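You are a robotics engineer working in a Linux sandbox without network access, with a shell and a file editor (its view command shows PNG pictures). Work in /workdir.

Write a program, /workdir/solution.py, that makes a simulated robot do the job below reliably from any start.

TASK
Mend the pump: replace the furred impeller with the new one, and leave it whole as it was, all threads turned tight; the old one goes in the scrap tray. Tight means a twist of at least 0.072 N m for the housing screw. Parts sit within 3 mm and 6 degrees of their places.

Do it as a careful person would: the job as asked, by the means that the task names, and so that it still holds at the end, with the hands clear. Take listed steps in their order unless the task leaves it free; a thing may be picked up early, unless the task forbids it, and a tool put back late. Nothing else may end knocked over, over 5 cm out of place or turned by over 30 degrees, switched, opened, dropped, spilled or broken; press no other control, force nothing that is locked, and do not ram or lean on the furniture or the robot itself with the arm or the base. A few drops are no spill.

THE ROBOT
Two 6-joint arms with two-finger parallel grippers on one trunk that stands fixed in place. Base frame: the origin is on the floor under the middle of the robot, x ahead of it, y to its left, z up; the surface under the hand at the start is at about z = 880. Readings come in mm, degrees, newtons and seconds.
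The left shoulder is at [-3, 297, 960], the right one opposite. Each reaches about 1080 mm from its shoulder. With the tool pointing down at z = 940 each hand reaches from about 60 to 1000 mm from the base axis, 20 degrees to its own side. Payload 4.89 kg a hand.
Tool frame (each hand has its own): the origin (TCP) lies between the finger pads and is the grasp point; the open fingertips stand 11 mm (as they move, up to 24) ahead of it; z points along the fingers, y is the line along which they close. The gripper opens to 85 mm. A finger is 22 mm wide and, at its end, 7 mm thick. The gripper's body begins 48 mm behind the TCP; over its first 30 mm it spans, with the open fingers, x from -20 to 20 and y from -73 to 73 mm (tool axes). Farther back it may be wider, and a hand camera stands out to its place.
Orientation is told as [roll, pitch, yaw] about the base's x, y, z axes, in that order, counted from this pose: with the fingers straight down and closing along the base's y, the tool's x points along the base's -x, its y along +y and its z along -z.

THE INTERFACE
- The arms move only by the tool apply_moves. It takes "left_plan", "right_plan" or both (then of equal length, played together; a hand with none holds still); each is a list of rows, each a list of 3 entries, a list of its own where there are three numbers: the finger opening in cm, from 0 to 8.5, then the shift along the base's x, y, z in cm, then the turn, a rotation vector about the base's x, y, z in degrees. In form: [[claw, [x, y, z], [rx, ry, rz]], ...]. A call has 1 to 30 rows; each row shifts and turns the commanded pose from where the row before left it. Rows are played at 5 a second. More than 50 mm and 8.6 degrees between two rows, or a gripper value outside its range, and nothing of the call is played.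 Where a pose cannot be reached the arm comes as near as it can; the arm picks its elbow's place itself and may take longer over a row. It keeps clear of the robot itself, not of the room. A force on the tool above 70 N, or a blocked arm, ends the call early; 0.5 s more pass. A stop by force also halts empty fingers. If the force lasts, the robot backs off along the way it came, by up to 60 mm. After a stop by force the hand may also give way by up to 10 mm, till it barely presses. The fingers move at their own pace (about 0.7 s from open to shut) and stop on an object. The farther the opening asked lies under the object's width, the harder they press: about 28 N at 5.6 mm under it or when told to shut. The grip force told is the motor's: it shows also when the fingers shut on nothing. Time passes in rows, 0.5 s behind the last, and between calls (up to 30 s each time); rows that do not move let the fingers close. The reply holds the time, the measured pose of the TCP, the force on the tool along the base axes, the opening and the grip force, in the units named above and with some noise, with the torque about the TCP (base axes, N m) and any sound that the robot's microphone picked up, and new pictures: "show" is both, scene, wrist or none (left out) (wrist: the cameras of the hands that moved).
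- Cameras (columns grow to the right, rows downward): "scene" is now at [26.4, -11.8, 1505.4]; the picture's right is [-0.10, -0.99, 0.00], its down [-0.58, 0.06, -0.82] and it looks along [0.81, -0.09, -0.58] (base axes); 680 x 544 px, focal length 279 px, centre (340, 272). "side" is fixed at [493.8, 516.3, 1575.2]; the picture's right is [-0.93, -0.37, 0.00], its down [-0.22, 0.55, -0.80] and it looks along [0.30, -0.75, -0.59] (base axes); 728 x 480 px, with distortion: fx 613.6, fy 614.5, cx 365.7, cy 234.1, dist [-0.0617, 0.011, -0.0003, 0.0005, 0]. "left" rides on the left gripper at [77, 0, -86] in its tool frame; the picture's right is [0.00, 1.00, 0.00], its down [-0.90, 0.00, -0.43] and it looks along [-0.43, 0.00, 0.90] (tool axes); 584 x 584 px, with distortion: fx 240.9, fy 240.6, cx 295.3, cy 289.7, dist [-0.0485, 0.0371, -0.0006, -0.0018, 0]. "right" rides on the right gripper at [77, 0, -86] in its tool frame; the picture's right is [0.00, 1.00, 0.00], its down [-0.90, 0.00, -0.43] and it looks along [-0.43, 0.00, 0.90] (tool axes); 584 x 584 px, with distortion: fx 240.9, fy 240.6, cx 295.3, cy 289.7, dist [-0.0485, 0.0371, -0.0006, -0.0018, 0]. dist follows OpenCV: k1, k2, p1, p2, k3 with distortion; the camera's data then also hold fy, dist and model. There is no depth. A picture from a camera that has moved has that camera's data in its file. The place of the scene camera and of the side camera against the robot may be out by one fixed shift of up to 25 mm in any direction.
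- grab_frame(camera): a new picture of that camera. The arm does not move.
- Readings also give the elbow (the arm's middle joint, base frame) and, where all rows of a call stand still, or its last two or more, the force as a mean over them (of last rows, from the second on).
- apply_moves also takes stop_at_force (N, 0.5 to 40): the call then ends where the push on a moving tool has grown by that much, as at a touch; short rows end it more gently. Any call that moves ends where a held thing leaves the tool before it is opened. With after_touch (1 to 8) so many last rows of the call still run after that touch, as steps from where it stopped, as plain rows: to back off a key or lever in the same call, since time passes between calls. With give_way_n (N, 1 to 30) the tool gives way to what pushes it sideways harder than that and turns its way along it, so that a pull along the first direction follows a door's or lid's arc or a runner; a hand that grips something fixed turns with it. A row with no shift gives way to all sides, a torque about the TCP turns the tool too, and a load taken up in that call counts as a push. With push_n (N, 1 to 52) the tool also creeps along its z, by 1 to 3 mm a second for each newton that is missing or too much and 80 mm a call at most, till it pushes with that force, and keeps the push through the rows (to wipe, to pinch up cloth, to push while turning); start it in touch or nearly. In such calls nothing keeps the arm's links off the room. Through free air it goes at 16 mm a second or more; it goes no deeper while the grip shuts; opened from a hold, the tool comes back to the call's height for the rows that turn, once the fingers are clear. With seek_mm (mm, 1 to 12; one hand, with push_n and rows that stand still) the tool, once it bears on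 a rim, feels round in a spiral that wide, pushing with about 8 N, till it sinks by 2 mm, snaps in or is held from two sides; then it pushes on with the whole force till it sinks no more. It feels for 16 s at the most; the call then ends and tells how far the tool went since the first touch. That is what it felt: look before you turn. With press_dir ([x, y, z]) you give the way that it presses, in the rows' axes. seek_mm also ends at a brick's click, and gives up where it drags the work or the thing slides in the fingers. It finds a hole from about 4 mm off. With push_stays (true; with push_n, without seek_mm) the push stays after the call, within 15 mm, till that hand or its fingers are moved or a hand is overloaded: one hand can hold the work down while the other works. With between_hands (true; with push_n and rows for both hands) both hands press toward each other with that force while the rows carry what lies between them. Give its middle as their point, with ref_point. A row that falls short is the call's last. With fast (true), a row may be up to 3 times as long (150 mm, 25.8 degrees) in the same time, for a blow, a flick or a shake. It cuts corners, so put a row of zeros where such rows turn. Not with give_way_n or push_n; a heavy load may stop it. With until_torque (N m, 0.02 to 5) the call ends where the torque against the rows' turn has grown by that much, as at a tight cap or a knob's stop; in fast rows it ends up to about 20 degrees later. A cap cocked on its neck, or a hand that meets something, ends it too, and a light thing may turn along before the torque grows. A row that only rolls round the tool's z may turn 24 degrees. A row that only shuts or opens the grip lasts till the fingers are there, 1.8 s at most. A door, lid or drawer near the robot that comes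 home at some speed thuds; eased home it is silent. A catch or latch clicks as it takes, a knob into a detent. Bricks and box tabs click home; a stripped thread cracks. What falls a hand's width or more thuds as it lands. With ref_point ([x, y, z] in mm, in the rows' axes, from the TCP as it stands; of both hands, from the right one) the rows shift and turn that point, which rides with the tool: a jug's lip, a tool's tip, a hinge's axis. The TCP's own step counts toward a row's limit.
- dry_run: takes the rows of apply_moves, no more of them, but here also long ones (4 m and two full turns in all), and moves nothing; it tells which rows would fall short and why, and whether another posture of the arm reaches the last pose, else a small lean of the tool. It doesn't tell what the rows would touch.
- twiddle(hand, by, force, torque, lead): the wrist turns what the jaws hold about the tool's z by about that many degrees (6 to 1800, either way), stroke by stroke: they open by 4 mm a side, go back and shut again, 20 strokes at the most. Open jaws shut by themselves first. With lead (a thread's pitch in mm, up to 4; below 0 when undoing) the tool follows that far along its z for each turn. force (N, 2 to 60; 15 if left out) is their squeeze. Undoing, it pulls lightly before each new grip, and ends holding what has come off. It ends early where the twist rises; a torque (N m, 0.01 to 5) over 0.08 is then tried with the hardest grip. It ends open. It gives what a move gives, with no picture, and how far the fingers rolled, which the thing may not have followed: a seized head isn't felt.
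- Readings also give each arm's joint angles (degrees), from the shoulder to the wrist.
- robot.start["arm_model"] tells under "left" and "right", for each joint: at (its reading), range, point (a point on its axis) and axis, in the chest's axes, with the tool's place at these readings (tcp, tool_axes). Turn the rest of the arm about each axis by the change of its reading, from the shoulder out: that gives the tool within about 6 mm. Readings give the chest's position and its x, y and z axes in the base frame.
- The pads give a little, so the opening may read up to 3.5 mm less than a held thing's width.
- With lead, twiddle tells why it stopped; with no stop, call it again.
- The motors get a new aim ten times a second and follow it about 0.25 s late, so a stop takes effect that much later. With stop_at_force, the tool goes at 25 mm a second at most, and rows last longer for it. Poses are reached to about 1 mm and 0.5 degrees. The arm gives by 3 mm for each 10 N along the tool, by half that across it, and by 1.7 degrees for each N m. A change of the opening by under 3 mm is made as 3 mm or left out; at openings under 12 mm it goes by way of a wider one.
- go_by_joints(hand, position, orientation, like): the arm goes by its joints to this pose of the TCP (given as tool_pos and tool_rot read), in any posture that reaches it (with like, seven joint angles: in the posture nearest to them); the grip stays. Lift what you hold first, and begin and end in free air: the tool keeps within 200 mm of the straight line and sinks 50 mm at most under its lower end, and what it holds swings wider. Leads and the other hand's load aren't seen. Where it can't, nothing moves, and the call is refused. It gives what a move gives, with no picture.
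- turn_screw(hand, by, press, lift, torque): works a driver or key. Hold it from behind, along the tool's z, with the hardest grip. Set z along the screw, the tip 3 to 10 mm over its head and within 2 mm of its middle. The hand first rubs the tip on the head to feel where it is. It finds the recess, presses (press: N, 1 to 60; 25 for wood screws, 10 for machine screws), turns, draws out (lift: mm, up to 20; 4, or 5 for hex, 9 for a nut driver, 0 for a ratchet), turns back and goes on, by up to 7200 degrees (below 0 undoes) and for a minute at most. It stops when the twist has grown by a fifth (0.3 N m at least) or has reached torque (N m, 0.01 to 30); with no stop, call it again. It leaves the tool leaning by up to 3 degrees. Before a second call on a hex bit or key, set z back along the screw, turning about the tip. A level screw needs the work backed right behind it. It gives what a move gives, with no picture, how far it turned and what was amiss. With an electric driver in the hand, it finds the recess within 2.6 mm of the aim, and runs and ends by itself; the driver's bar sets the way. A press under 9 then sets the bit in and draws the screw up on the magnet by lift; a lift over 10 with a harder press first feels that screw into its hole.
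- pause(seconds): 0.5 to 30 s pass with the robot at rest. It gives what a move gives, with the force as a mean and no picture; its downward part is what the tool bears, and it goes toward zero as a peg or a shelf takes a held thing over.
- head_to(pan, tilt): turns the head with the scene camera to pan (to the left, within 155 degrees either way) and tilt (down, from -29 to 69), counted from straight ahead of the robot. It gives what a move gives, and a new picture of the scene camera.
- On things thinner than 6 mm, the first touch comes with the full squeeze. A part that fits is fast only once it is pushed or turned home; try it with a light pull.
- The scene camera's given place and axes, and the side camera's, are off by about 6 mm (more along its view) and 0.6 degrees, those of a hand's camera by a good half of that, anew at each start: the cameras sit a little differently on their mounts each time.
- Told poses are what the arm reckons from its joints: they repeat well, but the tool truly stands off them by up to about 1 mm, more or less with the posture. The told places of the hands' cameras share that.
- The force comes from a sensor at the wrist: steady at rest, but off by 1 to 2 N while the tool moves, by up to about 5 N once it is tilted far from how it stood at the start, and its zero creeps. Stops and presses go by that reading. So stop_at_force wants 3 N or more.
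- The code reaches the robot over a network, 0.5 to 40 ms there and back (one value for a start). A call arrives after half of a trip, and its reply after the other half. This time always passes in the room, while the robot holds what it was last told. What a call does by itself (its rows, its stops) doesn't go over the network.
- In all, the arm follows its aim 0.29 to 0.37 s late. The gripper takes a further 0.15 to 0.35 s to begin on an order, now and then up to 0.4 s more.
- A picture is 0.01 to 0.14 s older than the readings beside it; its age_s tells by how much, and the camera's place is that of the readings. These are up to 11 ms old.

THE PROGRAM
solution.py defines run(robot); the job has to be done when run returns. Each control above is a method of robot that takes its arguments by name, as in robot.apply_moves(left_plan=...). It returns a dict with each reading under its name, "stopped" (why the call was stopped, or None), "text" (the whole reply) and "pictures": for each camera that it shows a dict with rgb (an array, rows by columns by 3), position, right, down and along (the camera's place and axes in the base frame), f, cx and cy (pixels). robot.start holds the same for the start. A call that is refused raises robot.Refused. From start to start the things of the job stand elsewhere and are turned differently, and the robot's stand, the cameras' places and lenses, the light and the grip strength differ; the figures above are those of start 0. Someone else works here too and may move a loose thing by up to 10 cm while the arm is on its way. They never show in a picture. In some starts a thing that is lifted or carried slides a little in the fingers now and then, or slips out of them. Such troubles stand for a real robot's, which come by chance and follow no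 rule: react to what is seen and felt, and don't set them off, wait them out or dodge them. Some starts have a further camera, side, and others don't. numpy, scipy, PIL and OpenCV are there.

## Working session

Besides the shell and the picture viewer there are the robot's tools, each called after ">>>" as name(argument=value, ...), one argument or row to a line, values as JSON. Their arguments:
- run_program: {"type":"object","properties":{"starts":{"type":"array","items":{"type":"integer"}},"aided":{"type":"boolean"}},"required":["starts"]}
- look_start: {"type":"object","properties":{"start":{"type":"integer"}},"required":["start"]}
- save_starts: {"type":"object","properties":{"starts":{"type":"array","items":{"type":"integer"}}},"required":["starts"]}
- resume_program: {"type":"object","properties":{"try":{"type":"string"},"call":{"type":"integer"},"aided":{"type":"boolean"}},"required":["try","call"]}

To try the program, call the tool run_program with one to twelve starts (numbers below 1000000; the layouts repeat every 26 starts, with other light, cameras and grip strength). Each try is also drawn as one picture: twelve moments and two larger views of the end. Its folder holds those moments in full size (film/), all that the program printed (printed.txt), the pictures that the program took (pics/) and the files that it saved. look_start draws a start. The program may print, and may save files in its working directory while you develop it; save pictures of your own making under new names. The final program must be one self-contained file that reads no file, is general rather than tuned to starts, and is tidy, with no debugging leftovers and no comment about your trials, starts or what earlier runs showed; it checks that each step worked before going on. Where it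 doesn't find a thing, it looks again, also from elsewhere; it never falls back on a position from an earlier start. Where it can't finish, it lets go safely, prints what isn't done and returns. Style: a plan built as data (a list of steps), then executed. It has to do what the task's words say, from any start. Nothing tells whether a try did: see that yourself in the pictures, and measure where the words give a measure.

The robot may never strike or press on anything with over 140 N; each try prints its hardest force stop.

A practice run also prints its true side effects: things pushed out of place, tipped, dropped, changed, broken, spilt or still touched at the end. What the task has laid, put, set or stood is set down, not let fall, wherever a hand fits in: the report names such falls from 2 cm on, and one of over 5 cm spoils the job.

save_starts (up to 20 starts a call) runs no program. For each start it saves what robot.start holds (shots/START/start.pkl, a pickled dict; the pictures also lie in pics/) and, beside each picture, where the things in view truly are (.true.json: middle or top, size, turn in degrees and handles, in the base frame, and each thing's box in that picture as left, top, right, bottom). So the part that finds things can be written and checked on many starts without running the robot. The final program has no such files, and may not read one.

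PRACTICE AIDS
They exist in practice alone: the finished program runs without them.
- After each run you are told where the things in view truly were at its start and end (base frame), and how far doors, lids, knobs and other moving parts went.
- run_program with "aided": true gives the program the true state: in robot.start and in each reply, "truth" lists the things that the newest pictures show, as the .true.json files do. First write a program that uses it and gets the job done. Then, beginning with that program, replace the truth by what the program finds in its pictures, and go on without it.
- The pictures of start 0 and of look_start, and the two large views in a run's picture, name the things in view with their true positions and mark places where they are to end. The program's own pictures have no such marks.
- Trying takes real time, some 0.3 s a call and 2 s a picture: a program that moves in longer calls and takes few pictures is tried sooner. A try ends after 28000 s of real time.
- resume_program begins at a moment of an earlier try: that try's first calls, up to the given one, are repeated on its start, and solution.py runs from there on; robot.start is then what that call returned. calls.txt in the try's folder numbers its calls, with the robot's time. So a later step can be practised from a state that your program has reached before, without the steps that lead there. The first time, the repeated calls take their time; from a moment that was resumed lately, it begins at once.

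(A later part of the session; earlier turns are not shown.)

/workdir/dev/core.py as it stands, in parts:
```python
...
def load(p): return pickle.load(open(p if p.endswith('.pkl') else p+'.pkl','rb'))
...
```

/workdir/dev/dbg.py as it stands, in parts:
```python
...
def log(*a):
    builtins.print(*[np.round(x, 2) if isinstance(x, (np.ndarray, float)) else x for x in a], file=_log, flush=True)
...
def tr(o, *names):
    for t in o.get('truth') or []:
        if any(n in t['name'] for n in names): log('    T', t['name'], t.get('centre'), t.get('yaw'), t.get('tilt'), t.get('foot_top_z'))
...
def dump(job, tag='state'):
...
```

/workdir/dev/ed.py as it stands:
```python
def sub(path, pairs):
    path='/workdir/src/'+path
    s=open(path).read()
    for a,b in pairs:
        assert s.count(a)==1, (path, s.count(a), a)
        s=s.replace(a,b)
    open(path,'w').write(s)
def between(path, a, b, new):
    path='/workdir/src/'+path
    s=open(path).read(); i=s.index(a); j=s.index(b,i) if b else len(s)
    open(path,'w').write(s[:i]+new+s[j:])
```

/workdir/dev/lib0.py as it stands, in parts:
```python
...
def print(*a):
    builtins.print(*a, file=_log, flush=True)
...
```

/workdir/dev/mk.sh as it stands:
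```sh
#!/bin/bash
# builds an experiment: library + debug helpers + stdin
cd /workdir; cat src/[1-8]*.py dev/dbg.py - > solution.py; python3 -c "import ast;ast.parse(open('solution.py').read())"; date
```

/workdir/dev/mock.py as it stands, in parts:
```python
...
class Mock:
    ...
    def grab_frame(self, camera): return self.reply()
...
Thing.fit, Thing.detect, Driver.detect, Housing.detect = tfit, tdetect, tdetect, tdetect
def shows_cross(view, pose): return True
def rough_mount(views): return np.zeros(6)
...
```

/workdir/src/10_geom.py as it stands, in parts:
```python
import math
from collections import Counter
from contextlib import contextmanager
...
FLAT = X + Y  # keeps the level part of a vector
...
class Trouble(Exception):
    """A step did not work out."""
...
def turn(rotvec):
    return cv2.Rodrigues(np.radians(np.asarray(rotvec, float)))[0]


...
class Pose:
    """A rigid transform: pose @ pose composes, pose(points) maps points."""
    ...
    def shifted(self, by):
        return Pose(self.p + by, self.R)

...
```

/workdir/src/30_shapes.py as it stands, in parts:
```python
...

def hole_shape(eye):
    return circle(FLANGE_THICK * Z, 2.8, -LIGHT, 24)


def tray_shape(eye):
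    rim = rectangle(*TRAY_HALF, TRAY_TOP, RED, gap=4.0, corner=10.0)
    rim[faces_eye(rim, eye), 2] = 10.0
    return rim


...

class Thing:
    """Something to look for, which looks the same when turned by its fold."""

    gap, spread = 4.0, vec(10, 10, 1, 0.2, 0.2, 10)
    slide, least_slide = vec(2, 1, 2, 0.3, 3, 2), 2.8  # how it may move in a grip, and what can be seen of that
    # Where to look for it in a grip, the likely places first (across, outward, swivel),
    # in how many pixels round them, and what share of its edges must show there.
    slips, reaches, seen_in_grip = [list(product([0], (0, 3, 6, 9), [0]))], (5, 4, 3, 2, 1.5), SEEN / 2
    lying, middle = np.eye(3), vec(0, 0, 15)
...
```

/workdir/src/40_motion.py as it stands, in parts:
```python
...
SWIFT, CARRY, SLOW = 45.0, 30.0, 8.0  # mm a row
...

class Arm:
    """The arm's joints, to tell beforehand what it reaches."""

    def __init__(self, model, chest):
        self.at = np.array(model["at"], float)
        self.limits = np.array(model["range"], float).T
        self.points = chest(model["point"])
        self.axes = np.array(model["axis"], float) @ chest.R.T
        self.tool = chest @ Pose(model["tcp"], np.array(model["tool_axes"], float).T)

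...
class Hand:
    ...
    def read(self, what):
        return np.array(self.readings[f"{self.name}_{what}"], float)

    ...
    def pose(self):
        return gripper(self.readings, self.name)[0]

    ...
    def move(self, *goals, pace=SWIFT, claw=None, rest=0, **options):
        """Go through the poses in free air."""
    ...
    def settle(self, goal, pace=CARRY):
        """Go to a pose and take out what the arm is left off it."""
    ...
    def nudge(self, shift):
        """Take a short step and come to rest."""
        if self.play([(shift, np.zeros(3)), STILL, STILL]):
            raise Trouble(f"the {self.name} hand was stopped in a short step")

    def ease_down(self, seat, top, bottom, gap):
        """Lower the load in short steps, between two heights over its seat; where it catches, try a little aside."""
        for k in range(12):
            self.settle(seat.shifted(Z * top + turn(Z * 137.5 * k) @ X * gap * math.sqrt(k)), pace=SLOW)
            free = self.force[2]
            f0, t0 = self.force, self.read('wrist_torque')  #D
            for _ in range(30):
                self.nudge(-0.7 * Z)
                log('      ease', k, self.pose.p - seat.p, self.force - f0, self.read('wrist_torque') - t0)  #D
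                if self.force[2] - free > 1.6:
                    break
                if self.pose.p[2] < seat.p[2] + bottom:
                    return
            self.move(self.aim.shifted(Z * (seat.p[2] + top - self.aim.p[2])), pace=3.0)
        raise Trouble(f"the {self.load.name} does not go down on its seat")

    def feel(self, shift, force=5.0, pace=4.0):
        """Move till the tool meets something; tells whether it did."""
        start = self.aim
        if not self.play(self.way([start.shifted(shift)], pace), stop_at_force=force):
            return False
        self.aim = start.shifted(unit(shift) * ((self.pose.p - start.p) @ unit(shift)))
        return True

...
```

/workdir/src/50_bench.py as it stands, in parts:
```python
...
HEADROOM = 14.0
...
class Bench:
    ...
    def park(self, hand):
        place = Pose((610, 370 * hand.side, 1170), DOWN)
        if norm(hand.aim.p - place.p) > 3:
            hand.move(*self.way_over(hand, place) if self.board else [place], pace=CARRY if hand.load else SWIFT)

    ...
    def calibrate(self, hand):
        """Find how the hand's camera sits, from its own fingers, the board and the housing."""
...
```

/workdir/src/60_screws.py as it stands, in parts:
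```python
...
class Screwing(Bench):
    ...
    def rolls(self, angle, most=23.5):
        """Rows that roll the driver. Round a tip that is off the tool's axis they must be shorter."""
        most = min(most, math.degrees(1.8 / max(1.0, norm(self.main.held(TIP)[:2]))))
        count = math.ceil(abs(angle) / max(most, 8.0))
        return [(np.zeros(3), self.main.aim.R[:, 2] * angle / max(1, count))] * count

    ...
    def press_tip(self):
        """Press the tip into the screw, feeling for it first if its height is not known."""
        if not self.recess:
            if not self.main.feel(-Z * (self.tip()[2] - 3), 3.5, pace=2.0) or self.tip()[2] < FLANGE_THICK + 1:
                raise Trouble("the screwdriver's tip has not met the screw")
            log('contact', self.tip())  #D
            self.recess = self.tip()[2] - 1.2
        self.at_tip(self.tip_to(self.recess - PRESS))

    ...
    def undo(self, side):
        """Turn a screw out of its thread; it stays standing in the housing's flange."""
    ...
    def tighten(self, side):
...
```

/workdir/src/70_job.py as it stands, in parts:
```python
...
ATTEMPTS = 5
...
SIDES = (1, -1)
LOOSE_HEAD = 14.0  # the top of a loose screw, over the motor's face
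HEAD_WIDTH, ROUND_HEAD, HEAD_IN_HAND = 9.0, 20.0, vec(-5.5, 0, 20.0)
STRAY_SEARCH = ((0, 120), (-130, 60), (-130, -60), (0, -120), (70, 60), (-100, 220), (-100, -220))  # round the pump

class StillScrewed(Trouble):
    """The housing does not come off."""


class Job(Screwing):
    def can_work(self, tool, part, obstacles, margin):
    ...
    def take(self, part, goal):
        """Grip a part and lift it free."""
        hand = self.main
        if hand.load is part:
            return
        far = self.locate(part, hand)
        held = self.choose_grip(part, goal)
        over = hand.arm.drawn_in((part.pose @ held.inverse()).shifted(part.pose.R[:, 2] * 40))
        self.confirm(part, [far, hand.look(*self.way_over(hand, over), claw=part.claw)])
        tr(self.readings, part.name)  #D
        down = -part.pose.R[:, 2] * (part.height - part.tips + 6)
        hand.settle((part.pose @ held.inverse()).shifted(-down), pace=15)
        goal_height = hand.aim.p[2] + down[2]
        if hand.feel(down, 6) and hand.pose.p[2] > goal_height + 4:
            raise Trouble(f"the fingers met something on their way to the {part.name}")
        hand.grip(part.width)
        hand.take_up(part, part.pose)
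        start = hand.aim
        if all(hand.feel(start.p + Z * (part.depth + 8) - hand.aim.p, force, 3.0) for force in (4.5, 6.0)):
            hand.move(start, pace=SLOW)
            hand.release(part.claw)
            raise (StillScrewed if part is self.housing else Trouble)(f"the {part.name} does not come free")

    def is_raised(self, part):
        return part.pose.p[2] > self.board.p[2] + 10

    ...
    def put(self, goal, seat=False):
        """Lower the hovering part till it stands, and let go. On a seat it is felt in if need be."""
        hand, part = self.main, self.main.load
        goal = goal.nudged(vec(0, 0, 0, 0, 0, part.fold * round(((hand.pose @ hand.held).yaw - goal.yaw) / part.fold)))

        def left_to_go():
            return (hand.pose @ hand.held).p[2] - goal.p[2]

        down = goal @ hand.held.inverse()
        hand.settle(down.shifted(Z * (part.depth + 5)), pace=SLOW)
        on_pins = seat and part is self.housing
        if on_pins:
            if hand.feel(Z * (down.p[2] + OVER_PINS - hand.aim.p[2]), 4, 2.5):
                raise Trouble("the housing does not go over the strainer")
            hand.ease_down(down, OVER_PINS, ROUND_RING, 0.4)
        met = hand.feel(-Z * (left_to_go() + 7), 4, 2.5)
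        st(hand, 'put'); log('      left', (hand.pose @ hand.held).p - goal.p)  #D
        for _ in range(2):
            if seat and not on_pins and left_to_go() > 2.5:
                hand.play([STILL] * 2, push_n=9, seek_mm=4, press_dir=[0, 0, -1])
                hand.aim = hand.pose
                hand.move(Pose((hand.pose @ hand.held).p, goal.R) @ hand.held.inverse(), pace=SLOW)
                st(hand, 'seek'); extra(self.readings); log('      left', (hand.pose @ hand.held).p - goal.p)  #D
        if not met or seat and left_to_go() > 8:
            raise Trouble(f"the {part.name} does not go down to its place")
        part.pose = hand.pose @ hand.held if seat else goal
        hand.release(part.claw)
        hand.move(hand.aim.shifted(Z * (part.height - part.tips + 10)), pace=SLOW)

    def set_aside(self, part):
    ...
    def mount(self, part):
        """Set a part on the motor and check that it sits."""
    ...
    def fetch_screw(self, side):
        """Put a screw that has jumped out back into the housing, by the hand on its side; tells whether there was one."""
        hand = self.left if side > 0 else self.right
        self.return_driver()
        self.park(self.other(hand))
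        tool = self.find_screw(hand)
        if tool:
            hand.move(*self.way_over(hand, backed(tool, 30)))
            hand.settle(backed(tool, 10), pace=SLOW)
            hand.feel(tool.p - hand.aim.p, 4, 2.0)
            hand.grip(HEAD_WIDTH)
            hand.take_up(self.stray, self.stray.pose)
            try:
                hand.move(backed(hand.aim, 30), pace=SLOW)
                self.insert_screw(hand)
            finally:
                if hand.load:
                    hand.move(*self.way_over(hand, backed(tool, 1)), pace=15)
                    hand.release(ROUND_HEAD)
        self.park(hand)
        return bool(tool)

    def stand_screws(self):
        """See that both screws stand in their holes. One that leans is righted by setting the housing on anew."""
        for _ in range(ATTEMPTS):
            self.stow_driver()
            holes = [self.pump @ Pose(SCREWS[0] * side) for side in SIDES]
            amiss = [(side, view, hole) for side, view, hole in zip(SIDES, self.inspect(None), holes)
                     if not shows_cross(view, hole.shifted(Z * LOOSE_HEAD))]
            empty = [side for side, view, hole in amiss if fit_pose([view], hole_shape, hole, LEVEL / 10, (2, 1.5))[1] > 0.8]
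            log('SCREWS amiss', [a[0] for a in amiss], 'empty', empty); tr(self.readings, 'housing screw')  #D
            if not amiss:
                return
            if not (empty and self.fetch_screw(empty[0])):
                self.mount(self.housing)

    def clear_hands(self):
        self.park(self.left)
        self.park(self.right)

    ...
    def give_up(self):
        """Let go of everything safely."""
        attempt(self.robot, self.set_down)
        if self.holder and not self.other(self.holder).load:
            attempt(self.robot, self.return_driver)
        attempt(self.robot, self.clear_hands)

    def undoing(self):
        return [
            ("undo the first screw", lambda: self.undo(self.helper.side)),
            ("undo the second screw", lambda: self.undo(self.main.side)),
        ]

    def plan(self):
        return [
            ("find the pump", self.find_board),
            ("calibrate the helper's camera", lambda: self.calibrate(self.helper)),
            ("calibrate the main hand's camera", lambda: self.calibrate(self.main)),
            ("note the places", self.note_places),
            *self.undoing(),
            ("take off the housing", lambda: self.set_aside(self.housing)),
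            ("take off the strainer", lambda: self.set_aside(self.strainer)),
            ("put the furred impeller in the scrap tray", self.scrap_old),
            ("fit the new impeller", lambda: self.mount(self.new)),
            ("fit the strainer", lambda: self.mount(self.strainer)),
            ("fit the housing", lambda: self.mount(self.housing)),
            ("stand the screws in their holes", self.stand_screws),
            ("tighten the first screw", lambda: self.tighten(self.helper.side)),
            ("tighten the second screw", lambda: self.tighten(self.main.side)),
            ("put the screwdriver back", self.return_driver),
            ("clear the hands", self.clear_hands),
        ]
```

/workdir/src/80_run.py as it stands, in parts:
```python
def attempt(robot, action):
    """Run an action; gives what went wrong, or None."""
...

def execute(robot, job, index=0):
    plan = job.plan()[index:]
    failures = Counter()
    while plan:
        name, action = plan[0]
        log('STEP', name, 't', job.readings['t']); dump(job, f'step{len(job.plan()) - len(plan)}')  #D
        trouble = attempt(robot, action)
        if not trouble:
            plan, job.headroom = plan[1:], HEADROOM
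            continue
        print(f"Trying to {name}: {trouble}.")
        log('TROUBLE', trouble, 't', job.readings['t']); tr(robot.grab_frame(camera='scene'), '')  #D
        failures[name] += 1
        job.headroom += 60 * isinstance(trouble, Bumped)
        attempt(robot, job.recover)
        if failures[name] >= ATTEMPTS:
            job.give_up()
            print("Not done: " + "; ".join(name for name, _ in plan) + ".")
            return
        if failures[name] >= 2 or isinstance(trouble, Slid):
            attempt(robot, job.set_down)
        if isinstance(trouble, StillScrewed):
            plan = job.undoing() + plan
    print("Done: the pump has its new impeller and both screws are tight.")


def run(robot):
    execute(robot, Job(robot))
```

```bash
cd /workdir && sed -n 268,372p runs/040_start209/log.txt | grep -v "in hand\|  pump\|twist" | cut -c1-170 | tail -42; grep -n "" runs/040_start209/calls.txt | awk -F'[ :]' '{print}' | sed -n '1,3p'; grep -n " 8[01][0-9]\.[0-9]" runs/040_start209/calls.txt | cut -c1-100; grep -n "" runs/040_start209/log.txt | sed -n 370,392p | cut -c1-150
```

```text
SEAT housing [-0.35  0.41  1.12] -1.17 1.47 0.83
STEP tighten the first screw t 635.6
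  pic 65 right
      fit screwdriver [851.97 -42.98 907.59] 0.5 93.3 share 0.85 colour 1.0
  pic 66 right
      fit screwdriver [851.92 -42.87 907.24] 0.5 93.2 share 0.84 colour 1.0
grip t 653.7 right [852.7, -128.9, 914.4] [-0.1, -3.3, 90.7] F [-0.6, -0.9, 0.2] T [0.14, -0.08, 0.03] op 27.3 42.4 J 45.2 -80.6 
  pic 67 right
  pic 68 left
held right [-85.29   0.62  11.39] [119.21  -0.11  12.69] moved [ 0.19 -0.11  1.03] 0.68
closing -89.93
   STOP left 673.2 stopped in row 6 (left hand): the force on the tool changed by as much as was asked; the commanded pose now lies on the row's line, as far along as th
grip t 675.6 left [776.5, -79.1, 1058.1] [-44.9, -0.3, 0.4] F [0.9, 2.9, 1.7] T [-0.03, 0.12, 0.0] op 28.8 42.8 J 56.3 21.1 
taken [  0.09  -0.   -49.49] [  1.13   0.   155.01]
  pic 69 left
  pic 70 left
   STOP left 693.7 stopped in row 6 (left hand): the force on the tool changed by as much as was asked; the commanded pose now lies on the row's line, as far along as th
contact [ -0.27 -48.07  12.82]
  stroke 701.3 [-0.16  0.34 11.36] [-0.4  1.5  5.2] 0.03 28.8
  pic 71 left
  stroke 712.4 [-0.72  0.19 10.87] [-0.6  1.6  5. ] 0.05 28.8
  pic 72 left
  stroke 720.9 [-0.64  0.24 10.27] [-1.2  1.5  3.6] 0.06 28.8
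  pic 73 left
  stroke 729.5 [-0.74  0.18  9.59] [-1.3  1.3  5.8] 0.06 28.8
  pic 74 left
  stroke 739.5 [-0.84  0.56  8.9 ] [-0.7  1.7  3.1] 0.04 28.8
  pic 75 left
  stroke 749.3 [-0.86  0.12  8.36] [-1.4  2.2  5.6] 0.05 28.8
  pic 76 left
  stroke 760.4 [-0.95  0.64  7.64] [-0.4  1.9  4.1] 0.02 28.8
  pic 77 left
  stroke 772.1 [-0.5   0.06  7.06] [-0.2  1.9  5.7] 0.04 29.1
  pic 78 left
   STOP left 780.2 stopped in row 11 (left hand): the torque grew by the amount asked; the commanded pose is now the measured one
  stroke 780.2 [0.16 0.43 7.14] [0.5 1.2 1.3] -0.04 29.1
STEP tighten the second screw t 795.5
  pic 79 left
  pic 80 left
TROUBLE the screwdriver's tip has not met the screw t 813.3
STEP tighten the second screw t 819.0
  pic 81 left
1:1 1.6 s apply_moves
2:2 3.2 s apply_moves
3:3 4.3 s head_to
360:360 800.9 s apply_moves
361:361 802.0 s apply_moves
362:362 803.3 s apply_moves
363:363 806.2 s apply_moves
364:364 809.0 s apply_moves
365:365 812.4 s apply_moves
366:366 813.3 s apply_moves
367:367 813.3 s grab_frame
368:368 813.3 s grab_frame
369:369 814.6 s apply_moves
370:370 817.3 s apply_moves
371:371 819.0 s apply_moves
370:STEP tighten the second screw t 819.0
371:  pic 81 left
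372:      in hand screwdriver jump 0.86 [-0.86 -0.   -0.  ] [0.02 0.   0.  ] 0.0 pad -0.14 0.53
373:closing 179.93
374:grip t 841.4 right [775.7, -110.7, 1036.4] [-0.5, -44.9, 90.5] F [0.0, -0.3, -0.8] T [0.09, 0.13, 0.19] op 27.3 43.4 J 71.4 -89.7 
375:taken [-86.5    0.     5.34] [118.    0.    6.4]
376:  pic 82 right
377:  pic 83 left
378:held right [-86.11   0.12   4.05] [118.38   0.25   6.44] moved [0.38 0.25 0.04] 0.64
379:closing -89.73
380:   STOP left 860.9 stopped in row 6 (left hand): the force on the tool changed by as much as was asked; the commanded pose now lies on the row's l
381:grip t 864.4 left [776.3, -81.5, 1058.6] [-44.4, 0.4, 0.6] F [1.0, 3.7, 1.1] T [0.02, 0.13, -0.06] op 29.1 42.7 J 55.2 21.5 
382:taken [ -0.01  -0.   -48.57] [  0.36   0.   155.93]
383:  pic 84 left
384:      in hand screwdriver jump 1.2 [-1.2 -0.  -0. ] [-0.13  0.    0.  ] 0.0 pad -0.35 0.57
385:      pump [-0.35 -0.03  0.  ] -0.04 0.7 tip [ -0.85  -0.   155.2 ]
386:  pic 85 left
387:      in hand screwdriver jump 0.23 [-0.23 -0.   -0.  ] [ 0.08  0.   -0.  ] -0.0 pad -0.35 0.58
388:      pump [0.33 0.24 0.  ] -0.12 0.88 tip [ -0.85  -0.   155.2 ]
389:TROUBLE the screwdriver's tip has not met the screw t 892.1
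390:STEP tighten the second screw t 897.4
391:  pic 86 left
392:      in hand screwdriver jump 0.13 [-0.01  0.   -0.  ] [0.13 0.   0.  ] 0.0 pad -0.25 0.55
```

```bash
cd /workdir && cat dev/t68.py; python3 dev/t68.py 040_start209 63 64 79 80; head -c 1500 runs/040_start209/step13.txt
```

```text
import sys; sys.path.insert(0,'/workdir/dev')
from core import *
run=sys.argv[1]
ims=[rv(run,int(i)).rgb for i in sys.argv[2:]]
ims=[np.array(zoom(im,(142,100,442,400),2,0)) for im in ims]
while len(ims)%3: ims.append(ims[0]*0)
cv2.imwrite('/tmp/a.png',np.vstack([np.hstack(ims[k:k+3]) for k in range(0,len(ims),3)])[...,::-1])
{'main': ('attr', 'left'), 'helper': ('attr', 'right'), 'board': ('pose', [795.3010937469523, 30.149443815435383, 889.2764893642292], [[0.9999907498636736, 0.004301184381957414, 0.0], [-0.004301184381957414, 0.9999907498636736, 0.0], [0.0, 0.0, 1.0]]), 'pump': ('pose', [795.998092070318, 29.196216932883264, 955.2764893642292], [[0.9999952634365309, 0.0030778408834451747, 0.0], [-0.003077840883445175, 0.9999952634365304, 0.0], [0.0, 0.0, 1.0]]), 'headroom': ('raw', 14.0), 'along': ('raw', 49.3), 'grip_in_doubt': ('raw', True), 'driver_home': ('pose', [855.3784328872505, -42.94035363863606, 907.6537424679112], [[0.9999713387724638, 0.00015855286443231632, -0.007569444801033745], [-0.007545902109806417, -0.060637380672662305, -0.9981313377639778], [-0.0006172478885630962, 0.998159848384089, -0.060634446306503414]]), 'screw': ('arr', [0.0, 48.0, 0.0]), 'recess': ('raw', None), 'strokes_to_go': ('dict', {1: ('raw', 0), -1: ('raw', 0)}), '_things': {'housing': ('pose', [795.998092070318, 29.196216932883264, 955.2764893642292], [[0.9999952634365309, 0.0030778408834451747, 0.0], [-0.003077840883445175, 0.9999952634365304, 0.0], [0.0, 0.0, 1.0]]), 'strainer': ('pose',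 [796.2191321798632, 29.950065030397504, 956.1195699936264], [[0.9999765958013561, 0.006633083517858927, -0.001676321143525871], [-0.00662655593002636, 0.9999705554802651, 0.003870003746265531], [0.001701941843118281, -0.0038588049361148375, 0.9999911064696664]]), 'old': ('pose', [805.4733850141544, 220.33390354850897, 89
```

View /tmp/a.png

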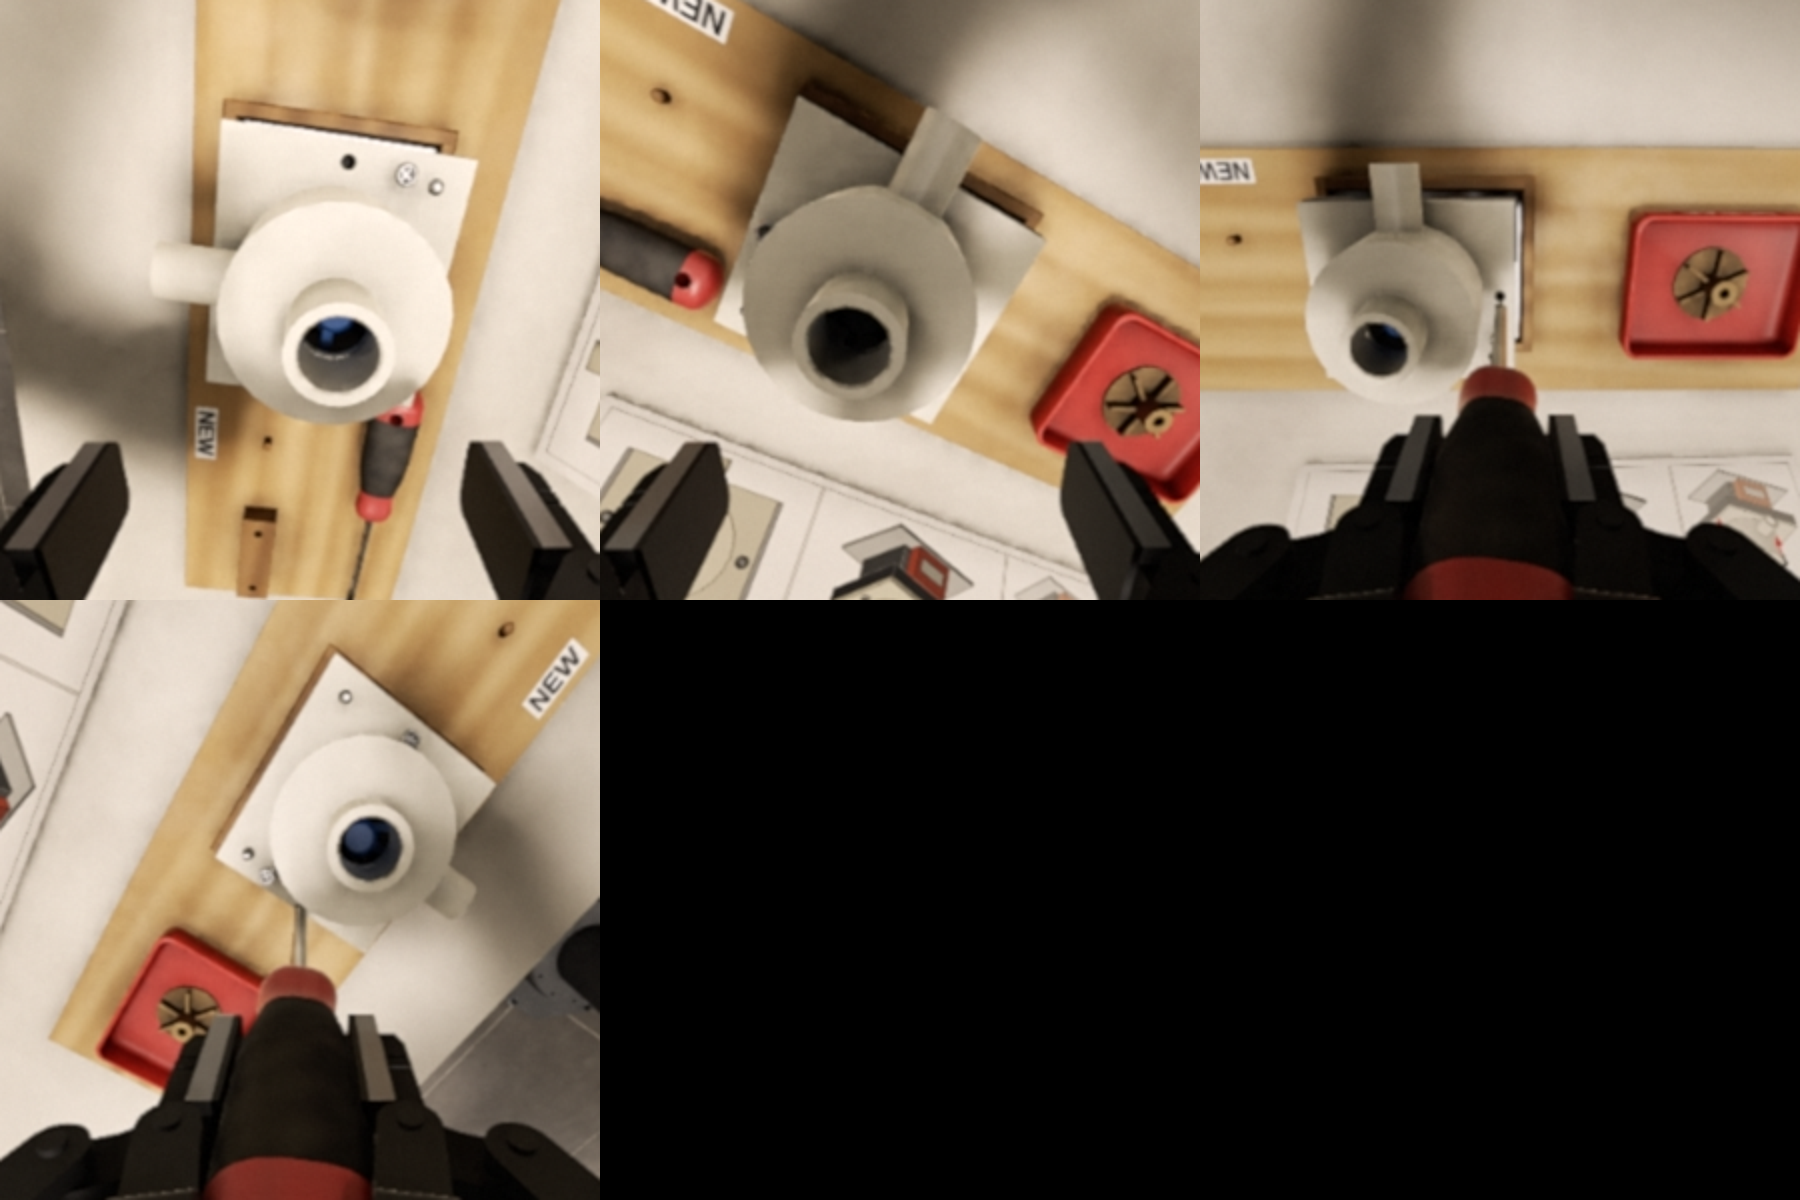

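```bash
cd /workdir && python3 - <<'E'
import sys; sys.path.insert(0,'dev')
from ed import *
between('30_shapes.py','def hole_shape(eye):','def tray_shape','')
between('30_shapes.py','def shows_cross(view, pose):','class Thing:','')
between('40_motion.py','    def ease_down(','    def feel(','''    def ease_down(self, seat, top, bottom, gap):
        """Lower the load in short steps, between two heights over its seat.
        Where it catches, try again a little aside, yielding to the push and the twist that were felt."""
        for k in range(16):
            self.settle(seat.shifted(Z * top + turn(Z * 137.5 * k) @ X * gap * math.sqrt(k)), pace=SLOW)
            force, torque = self.force, self.read("wrist_torque")
            for _ in range(30):
                self.nudge(-0.7 * Z)
                height, push, twist = self.pose.p[2] - seat.p[2], self.force - force, self.read("wrist_torque") - torque
                log('      ease', k, self.pose.p - seat.p, push, twist)  #D
                if push[2] > 1.6:
                    break
                if height < bottom:
                    return
            self.move(self.aim.shifted(Z * (seat.p[2] + top - self.aim.p[2])), pace=3.0)
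            if height > (top + bottom) / 2:
                seat = Pose(seat.p + 0.15 * push * FLAT, turn(Z * np.clip(5 * twist[2], -0.6, 0.6)) @ seat.R)
        raise Trouble(f"the {self.load.name} does not go down on its seat")

''')
sub('40_motion.py',[('''class Arm:
''','''class ScrewAmiss(Trouble):
    """A screw still holds where it should be free, or is missing from its hole."""


class Arm:
''')])
sub('60_screws.py',[('math.degrees(1.8 /','math.degrees(1.4 /'),
 ('raise Trouble("the screwdriver\'s tip has not met the screw")','raise ScrewAmiss("the screwdriver\'s tip has not met the screw")')])
sub('70_job.py',[('LOOSE_HEAD = 14.0  # the top of a loose screw, over the motor\'s face\n',''),
('''class StillScrewed(Trouble):
    """The housing does not come off."""


''','''Step = namedtuple("Step", "name action remedy", defaults=[()])  # the remedy's steps are for a screw that is amiss


'''),
('(StillScrewed if','(ScrewAmiss if'),
('ROUND_RING, 0.4)','ROUND_RING, 0.25)'),
('''by the hand on its side; tells whether there was one."""''','''by the hand on its side."""'''),
('''        self.park(hand)
        return bool(tool)
''','''        self.park(hand)
'''),
])
between('70_job.py','    def stand_screws(self):','    def clear_hands','')
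between('70_job.py','    def undoing(self):',None,'''    def plan(self):
        undoing = (Step("undo the first screw", lambda: self.undo(self.helper.side)),
                   Step("undo the second screw", lambda: self.undo(self.main.side)))
        return [
            Step("find the pump", self.find_board),
            Step("calibrate the helper's camera", lambda: self.calibrate(self.helper)),
            Step("calibrate the main hand's camera", lambda: self.calibrate(self.main)),
            Step("note the places", self.note_places),
            *undoing,
            Step("take off the housing", lambda: self.set_aside(self.housing), undoing),
            Step("take off the strainer", lambda: self.set_aside(self.strainer)),
            Step("put the furred impeller in the scrap tray", self.scrap_old),
            Step("fit the new impeller", lambda: self.mount(self.new)),
            Step("fit the strainer", lambda: self.mount(self.strainer)),
            Step("fit the housing", lambda: self.mount(self.housing), undoing),
            Step("tighten the first screw", lambda: self.tighten(self.helper.side),
                 [Step("fetch the first screw", lambda: self.fetch_screw(self.helper.side))]),
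            Step("tighten the second screw", lambda: self.tighten(self.main.side),
                 [Step("fetch the second screw", lambda: self.fetch_screw(self.main.side))]),
            Step("put the screwdriver back", self.return_driver),
            Step("clear the hands", self.clear_hands),
        ]
''')
sub('10_geom.py',[('from collections import Counter','from collections import Counter, namedtuple')])
between('80_run.py','def execute(','def run(','''def execute(robot, job):
    plan, failures = job.plan(), Counter()
    while plan:
        step = plan[0]
        log('STEP', step.name, 't', job.readings['t']); dump(job, f'step_{int(job.readings["t"])}')  #D
        trouble = attempt(robot, step.action)
        if not trouble:
            plan, job.headroom = plan[1:], HEADROOM
            continue
        print(f"Trying to {step.name}: {trouble}.")
        log('TROUBLE', trouble, 't', job.readings['t']); tr(robot.grab_frame(camera='scene'), '')  #D
        failures[step.name] += 1
        job.headroom += 60 * isinstance(trouble, Bumped)
        attempt(robot, job.recover)
        if failures[step.name] >= ATTEMPTS:
            job.give_up()
            print("Not done: " + "; ".join(step.name for step in plan) + ".")
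            return
        if failures[step.name] >= 2 or isinstance(trouble, Slid):
            attempt(robot, job.set_down)
        if isinstance(trouble, ScrewAmiss):
            plan = [*step.remedy, *plan]
    print("Done: the pump has its new impeller and both screws are tight.")


''')
E
cat dev/mock.py; cat dev/mockall.sh
```

```text
"""Kinematic stand-in for the robot: checks logic and reach only."""
import sys, os, json, glob, pickle, builtins
os.makedirs('/tmp/mock', exist_ok=True); os.chdir('/tmp/mock')
for _f in sorted(glob.glob('/workdir/src/*.py')) + ['/workdir/dev/dbg.py']: exec(compile(open(_f).read(), _f, 'exec'))
def save(*a): pass
cv2.imwrite = lambda *a: None
def solid(profile): return np.vstack([circle(z * Z, np.interp(z, *np.array(profile).T), count=36)[:, :3] for z in np.r_[np.arange(0, profile[-1][0], 5), np.array(profile)[:, 0]]])
HULL = dict(housing=np.vstack([solid(HOUSING), rectangle(50, 56, 5)[:, :3]] + [circle((x, 0, 35), 14, axes=(Y, Z), count=16)[:, :3] for x in (-68, -55, -42)]), strainer=solid(STRAINER), old=solid(IMPELLER), new=solid(IMPELLER),
            tray=rectangle(*TRAY_HALF, TRAY_TOP)[:, :3], driver=solid(DRIVER), motor=np.vstack([rectangle(50, 56, z)[:, :3] for z in (0, -15, -30)]),
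            card=np.vstack([line((158 + z * .35, -140, z), (158 + z * .35, 300, z), X, gap=15)[:, :3] for z in range(0, 260, 15)]))
class Refused(Exception): pass
class Mock:
    Refused = Refused
    def __init__(self, s, events=()):
        d = pickle.load(open(f'/workdir/shots/{s}/start.pkl', 'rb')); self.start = d; self.t = 0; self.calls = 0; self.pics = 0
        T = {}
        for f in glob.glob(f'/workdir/shots/{s}/pics/*.true.json'):
            for t in json.load(open(f))['things']: T[t['name']] = t
        h = T['pump housing']['centre']; self.board = upright((h[0] + 9, h[1], 890))
        self.pump = self.board.shifted(Z * 66)
        c = T.get('cross screwdriver', dict(centre=self.board((60, -175, 15)), yaw=-90)); yaw = c['yaw']
        drv = Pose((0, 0, 0), turn(Z * (yaw + 90)) @ turn(X * 93.2)); drv.p = vec(*c['centre'][:2], 907) - drv.R[:, 2] * vec(102, 102, 0)
        n = T.get('new impeller', dict(centre=self.board((-30, -140, 13)), tilt=0, foot_top_z=[890]))
        new = Pose((*n['centre'][:2], n['foot_top_z'][0]))
        if n['tilt'] > 5: R = turn(Y * -n['tilt']); new = Pose(vec(*n['centre']) - R @ Z * 13.5, R)
        tr_ = T.get('drainpump scrap') or T.get('scrap tray')
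        tray = upright((*(tr_.get('top') or tr_['centre'])[:2], 890), tr_['yaw']) if tr_ else self.board @ upright((10, 180, 0), 90)
        self.th = dict(housing=self.pump, strainer=self.pump, old=self.pump, new=new, tray=tray, driver=drv)
        self.screw = [6.8, 6.8]; self.over = [0, 0]
        chest = Pose(d['chest position'], np.array(d['chest axes'], float).T)
        self.arm = {n: Arm(d['arm_model'][n], chest) for n in ('left', 'right')}
        self.cmd = {n: gripper(d, n)[0] for n in self.arm}; self.op = {n: 85. for n in self.arm}
        self.q = {n: self.arm[n].at for n in self.arm}; self.hold = {n: None for n in self.arm}
        self.events = list(events); self.F = 0; self.Tq = 0; self.push = 0
    def reply(self, stopped=None, show=()):
        self.calls += 1
        r = dict(t=round(self.t, 1), stopped=stopped, text='', pictures={})
        for n, c in self.cmd.items():
            c = c.shifted(Z * self.push) if self.hold[n] else c
            r[n + '_tool_pos'] = list(np.round(c.p, 1)); r[n + '_tool_rot'] = list(Rotation.from_matrix(c.R @ DOWN.T).as_euler('xyz', degrees=True))
            r[n + '_opening'] = self.op[n]; r[n + '_wrist_force'] = [0, 0, self.push * 3]; r[n + '_wrist_torque'] = list(-c.R[:, 2] * self.Tq); r[n + '_grip_force'] = 0
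            r[n + '_joint angles'] = list(np.round(self.q[n], 1))
            if n in show:
                self.pics += 1
                cam = c @ CAMERA
                r['pictures'][n] = dict(rgb=np.full((584, 584, 3), 120, np.uint8), position=cam.p, right=cam.R[:, 0], down=cam.R[:, 1], along=cam.R[:, 2], f=240, cx=292, cy=292)
        return r
    def head_to(self, pan, tilt):
        r = self.reply(); r['pictures']['scene'] = self.start['pictures']['scene']; return r
    def grab_frame(self, camera): return self.reply()
    def pause(self, seconds): self.t += seconds; return self.reply()
    def support(self, name, p):
        if name == 'driver': return 907
        if norm((p - self.pump.p)[:2]) < 30: return 956
        if norm((p - self.th['tray'].p)[:2]) < 30: return 894
        return 890 if p[0] > self.board.p[0] - 75 else 880
    def clearance(self, n, tool):
        held = [h[0] for h in self.hold.values() if h]
        def warn(what):
            if (what, n) != self.last or self.t > self.last_t + 3: builtins.print('   CLOSE', n, what, round(self.t), np.round(tool.p - self.pump.p))
            self.last, self.last_t = (what, n), self.t
        pts = {k: self.th[k](HULL[k]) for k in self.th if k not in held}
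        pts['motor'] = self.pump(HULL['motor']); pts['card'] = self.board(HULL['card'])
        for k, p in pts.items():
            local = tool.inverse()(p); local = local[(np.abs(local[:, :2]).max(axis=1) > 20) | (local[:, 2] < -30)] if k != 'motor' else local
            if k in ('old', 'strainer', 'new') and norm(self.th[k].p - self.th['housing'].p) < 20: continue
            if k == 'driver' and abs(tool.inverse()(self.th[k](Z * 60))[1]) < 4: continue
            if not fits_in(Pose(), self.op[n], self.op[n], local, 2.0): warn(k)
        if self.hold[n] and self.hold[n][0] == 'driver':
            d = tool @ self.hold[n][1]
            for k, p in pts.items():
                q = d.inverse()(p); r = np.interp(q[:, 2], *np.array(DRIVER).T, -99, -99)
                if (np.hypot(q[:, 0], q[:, 1]) < r + 4.5).any() and not (k in ('housing', 'motor') and min(norm((self.pump.inverse()(d(TIP)) - s)[:2]) for s in SCREWS) < 4): warn('driver-' + k)
        o = 'left' if n == 'right' else 'right'
        mine = tool(np.vstack([rectangle(37, 57, z, gap=12)[:, :3] for z in range(-50, -250, -20)] + [CAMERA.p + 26 * v for v in np.vstack([np.eye(3), -np.eye(3)])]))
        if not fits_in(self.cmd[o], self.op[o], self.op[o], mine, 3.0): warn('other hand')
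    last, last_t = None, 0
    def apply_moves(self, left_plan=None, right_plan=None, show=None, stop_at_force=None, until_torque=None, ref_point=None, push_n=None, seek_mm=None, press_dir=None):
        n, plan = ('left', left_plan) if left_plan else ('right', right_plan); assert 1 <= len(plan) <= 30
        json.dumps([plan, ref_point]); stopped = None
        ref = self.cmd[n].R.T @ np.array(ref_point) if ref_point else np.zeros(3)
        c = self.cmd[n]
        for claw, sh, by in plan:
            sh = np.array(sh) * 10; new = c.turned(turn(by), c(ref)).shifted(sh); roll = np.array(by) @ c.R[:, 2]
            pure = norm(np.array(by) - roll * c.R[:, 2]) < 0.3 and norm(sh) < .01
            if norm(new.p - c.p) > 50 or norm(by) > (24 if pure else 8.6): raise AssertionError(('row too long', sh, by))
            c = new
        for claw, sh, by in plan:
            sh = np.array(sh) * 10; c = self.cmd[n]; new = c.turned(turn(by), c(ref)).shifted(sh)
            self.t += max(0.2, norm(sh) / 25 if stop_at_force else 0)
            q = self.arm[n].solve(new)
            if q is None: builtins.print('   UNREACHABLE', n, np.round(new.p), round(self.t)); stopped = 'fell short'; break
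            if abs(q[6]) > 172 or abs(q[6] - self.q[n][6]) > 60: builtins.print('   WRIST', n, q[6], self.q[n][6], round(self.t))
            if q[3] < 9: builtins.print('   ELBOW', n, q[3], round(self.t))
            self.q[n] = q; self.cmd[n] = new; self.push = 0
            if not self.hold[n] and stop_at_force:
                b = new.inverse()(self.th['driver'].p)
                if norm(b[:2]) < 5 and b[2] < -49.3: self.cmd[n] = new = backed(new, -49.3 - b[2]); stopped = 'palm'
            for t in (0.5, 1.0): self.clearance(n, Pose(c.p + t * (new.p - c.p), turn(np.array(by) * t) @ c.R))
            if self.hold[n]:
                name, rel = self.hold[n]; pose = new @ rel
                if name == 'driver' and abs(pose.R[2, 2]) > .9:
                    for k, s in enumerate(SCREWS):
                        tip = self.pump.inverse()(pose(TIP)) - s
                        if norm(tip[:2]) < 2 and tip[2] < self.screw[k] + 1:
                            self.push = max(0, self.screw[k] - tip[2]); roll = np.array(by) @ new.R[:, 2]
                            v = self.screw[k] - roll / 280 * .6
                            if v < 6.8: self.over[k] += roll
                            self.Tq = self.over[k] * .0065; self.screw[k] = min(12.0, max(6.8, v))
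                            if stop_at_force or until_torque and self.Tq > until_torque: stopped = 'touch'
                    if not self.push: self.Tq = 0
                elif pose.p[2] < self.support(name, pose.p) - .01 and sh[2] < 0:
                    self.cmd[n] = new = new.shifted(Z * (self.support(name, pose.p) - pose.p[2])); stopped = 'touch'
                if name == 'housing' and sh[2] > 0 and min(self.screw) < 11.8 and pose.p[2] < 965: stopped = 'stuck'; self.cmd[n] = new = c
                self.th[name] = new @ rel
                if claw > 1: self.hold[n] = None
                if self.events and self.events[0][0] == name and self.th[name].p[2] > self.events[0][1]:
                    self.events.pop(0); self.hold[n] = None; p = self.th[name]; builtins.print('   (slips)', name)
                    self.th[name] = upright((*p.p[:2], self.support(name, p.p)), p.yaw) if name != 'driver' else Pose((650, p.p[1] + 50, 897), turn(Z * 20) @ turn(X * 93.2))
            elif claw == 0:
                for name, w, z in (('housing', 32, (60, 90)), ('strainer', 16, (35, 52)), ('old', 16, (14, 29)), ('new', 16, (14, 29)), ('driver', 30, (10, 100))):
                    pts = self.th[name].inverse()(new(np.outer(np.arange(0, 22, 2), Z)))
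                    if ((np.hypot(*pts.T[:2]) < 5) & (pts[:, 2] > z[0]) & (pts[:, 2] < z[1])).any():
                        self.hold[n] = (name, new.inverse() @ self.th[name]); self.op[n] = w; break
            if not self.hold[n]: self.op[n] = claw * 10
            if stopped: break
        self.t += .5
        return self.reply(stopped, (n,) if show else ())
KEY = {'housing': 'housing', 'strainer': 'strainer', 'furred impeller': 'old', 'new impeller': 'new', 'scrap tray': 'tray', 'screwdriver': 'driver'}
def fit_pose(views, shape, guess, spread=LEVEL, reaches=()):
    for v in views: v.past_grippers(shape, guess)((v.pose.inverse() @ guess).inverse().p)
    true = {board_shape: M.board, housing_shape: M.th['housing'], driver_shape: M.th['driver'], plate_shape: M.pump, bare_plate_shape: M.pump}[shape]
    return true, .8
def scan(view, shape, *a): return [M.board]
def fit(terms, spread, reaches=()):
    for v, shape, seen in terms: shape(seen(np.zeros(len(spread))).inverse().p)
    return np.zeros(len(spread)), [.8] * len(terms)
def tfit(self, views, guess, spread):
    p = M.th[KEY[self.name]]
    return (p, .8) if norm(p.p - guess.p) < 8 and views[-1].inside(views[-1].pixels(p.p)) else (guess, .1)
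def tdetect(self, view, place, span):
    p = M.th[KEY[self.name]]
    return (p, .8) if np.abs(p.p - place)[:2].max() < span and view.inside(view.pixels(p.p)) else (Pose(place), .1)
Thing.fit, Thing.detect, Driver.detect, Housing.detect = tfit, tdetect, tdetect, tdetect
def shows_cross(view, pose): return True
def rough_mount(views): return np.zeros(6)
if __name__ == '__main__':
    events = eval(sys.argv[2]) if len(sys.argv) > 2 else ()
    for s in eval(sys.argv[1]):
        M = Mock(s, events); builtins.print('start', s); run(M)
        builtins.print('   t', round(M.t), 'calls', M.calls, 'pics', M.pics, M.screw, {k: np.round(v.p).tolist() for k, v in M.th.items()})
#!/bin/bash
cd /workdir; (python3 dev/mock.py "range(0,13)" "${1:-()}" > /tmp/m1.txt 2>&1 & python3 dev/mock.py "range(13,26)" "${1:-()}" > /tmp/m2.txt 2>&1; wait); cat /tmp/m1.txt /tmp/m2.txt | awk '{k=$1; if(k==p && (k=="ELBOW"||k=="WRIST")) c++; else {if(c) print "      (+"c")"; c=0; print}; p=k}' | grep -v ^Done | cut -c1-${2:-100}
```

```bash
cd /workdir && python3 - <<'E'
import sys; sys.path.insert(0,'dev')
from ed import *
sub('70_job.py',[('''            raise (ScrewAmiss if part is self.housing else Trouble)(f"the {part.name} does not come free")
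''','''            screwed_on = part is self.housing and self.is_raised(part)
            raise (ScrewAmiss if screwed_on else Trouble)(f"the {part.name} does not come free")
''')])
E
sed -i '/^def shows_cross/d' dev/mock.py; time python3 dev/mock.py "[0,3]" "[]"; dev/mk.sh < /dev/null; wc -l solution.py
```

```text
start 0
Done: the pump has its new impeller and both screws are tight.
   t 728 calls 348 pics 91 [6.8, 6.8] {'housing': [795.0, -120.0, 956.0], 'strainer': [795.0, -120.0, 956.0], 'old': [825.0, 3.0, 894.0], 'new': [795.0, -120.0, 956.0], 'tray': [825.0, 3.0, 890.0], 'driver': [855.0, -193.0, 907.0]}
start 3
Done: the pump has its new impeller and both screws are tight.
   t 705 calls 335 pics 90 [6.8, 6.8] {'housing': [745.0, 80.0, 956.0], 'strainer': [745.0, 80.0, 956.0], 'old': [755.0, 270.0, 894.0], 'new': [745.0, 80.0, 956.0], 'tray': [755.0, 270.0, 890.0], 'driver': [805.0, 7.0, 907.0]}
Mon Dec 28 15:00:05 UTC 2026
1955 solution.py
real	0m46.036s
user	0m44.545s
sys	0m0.154s
```

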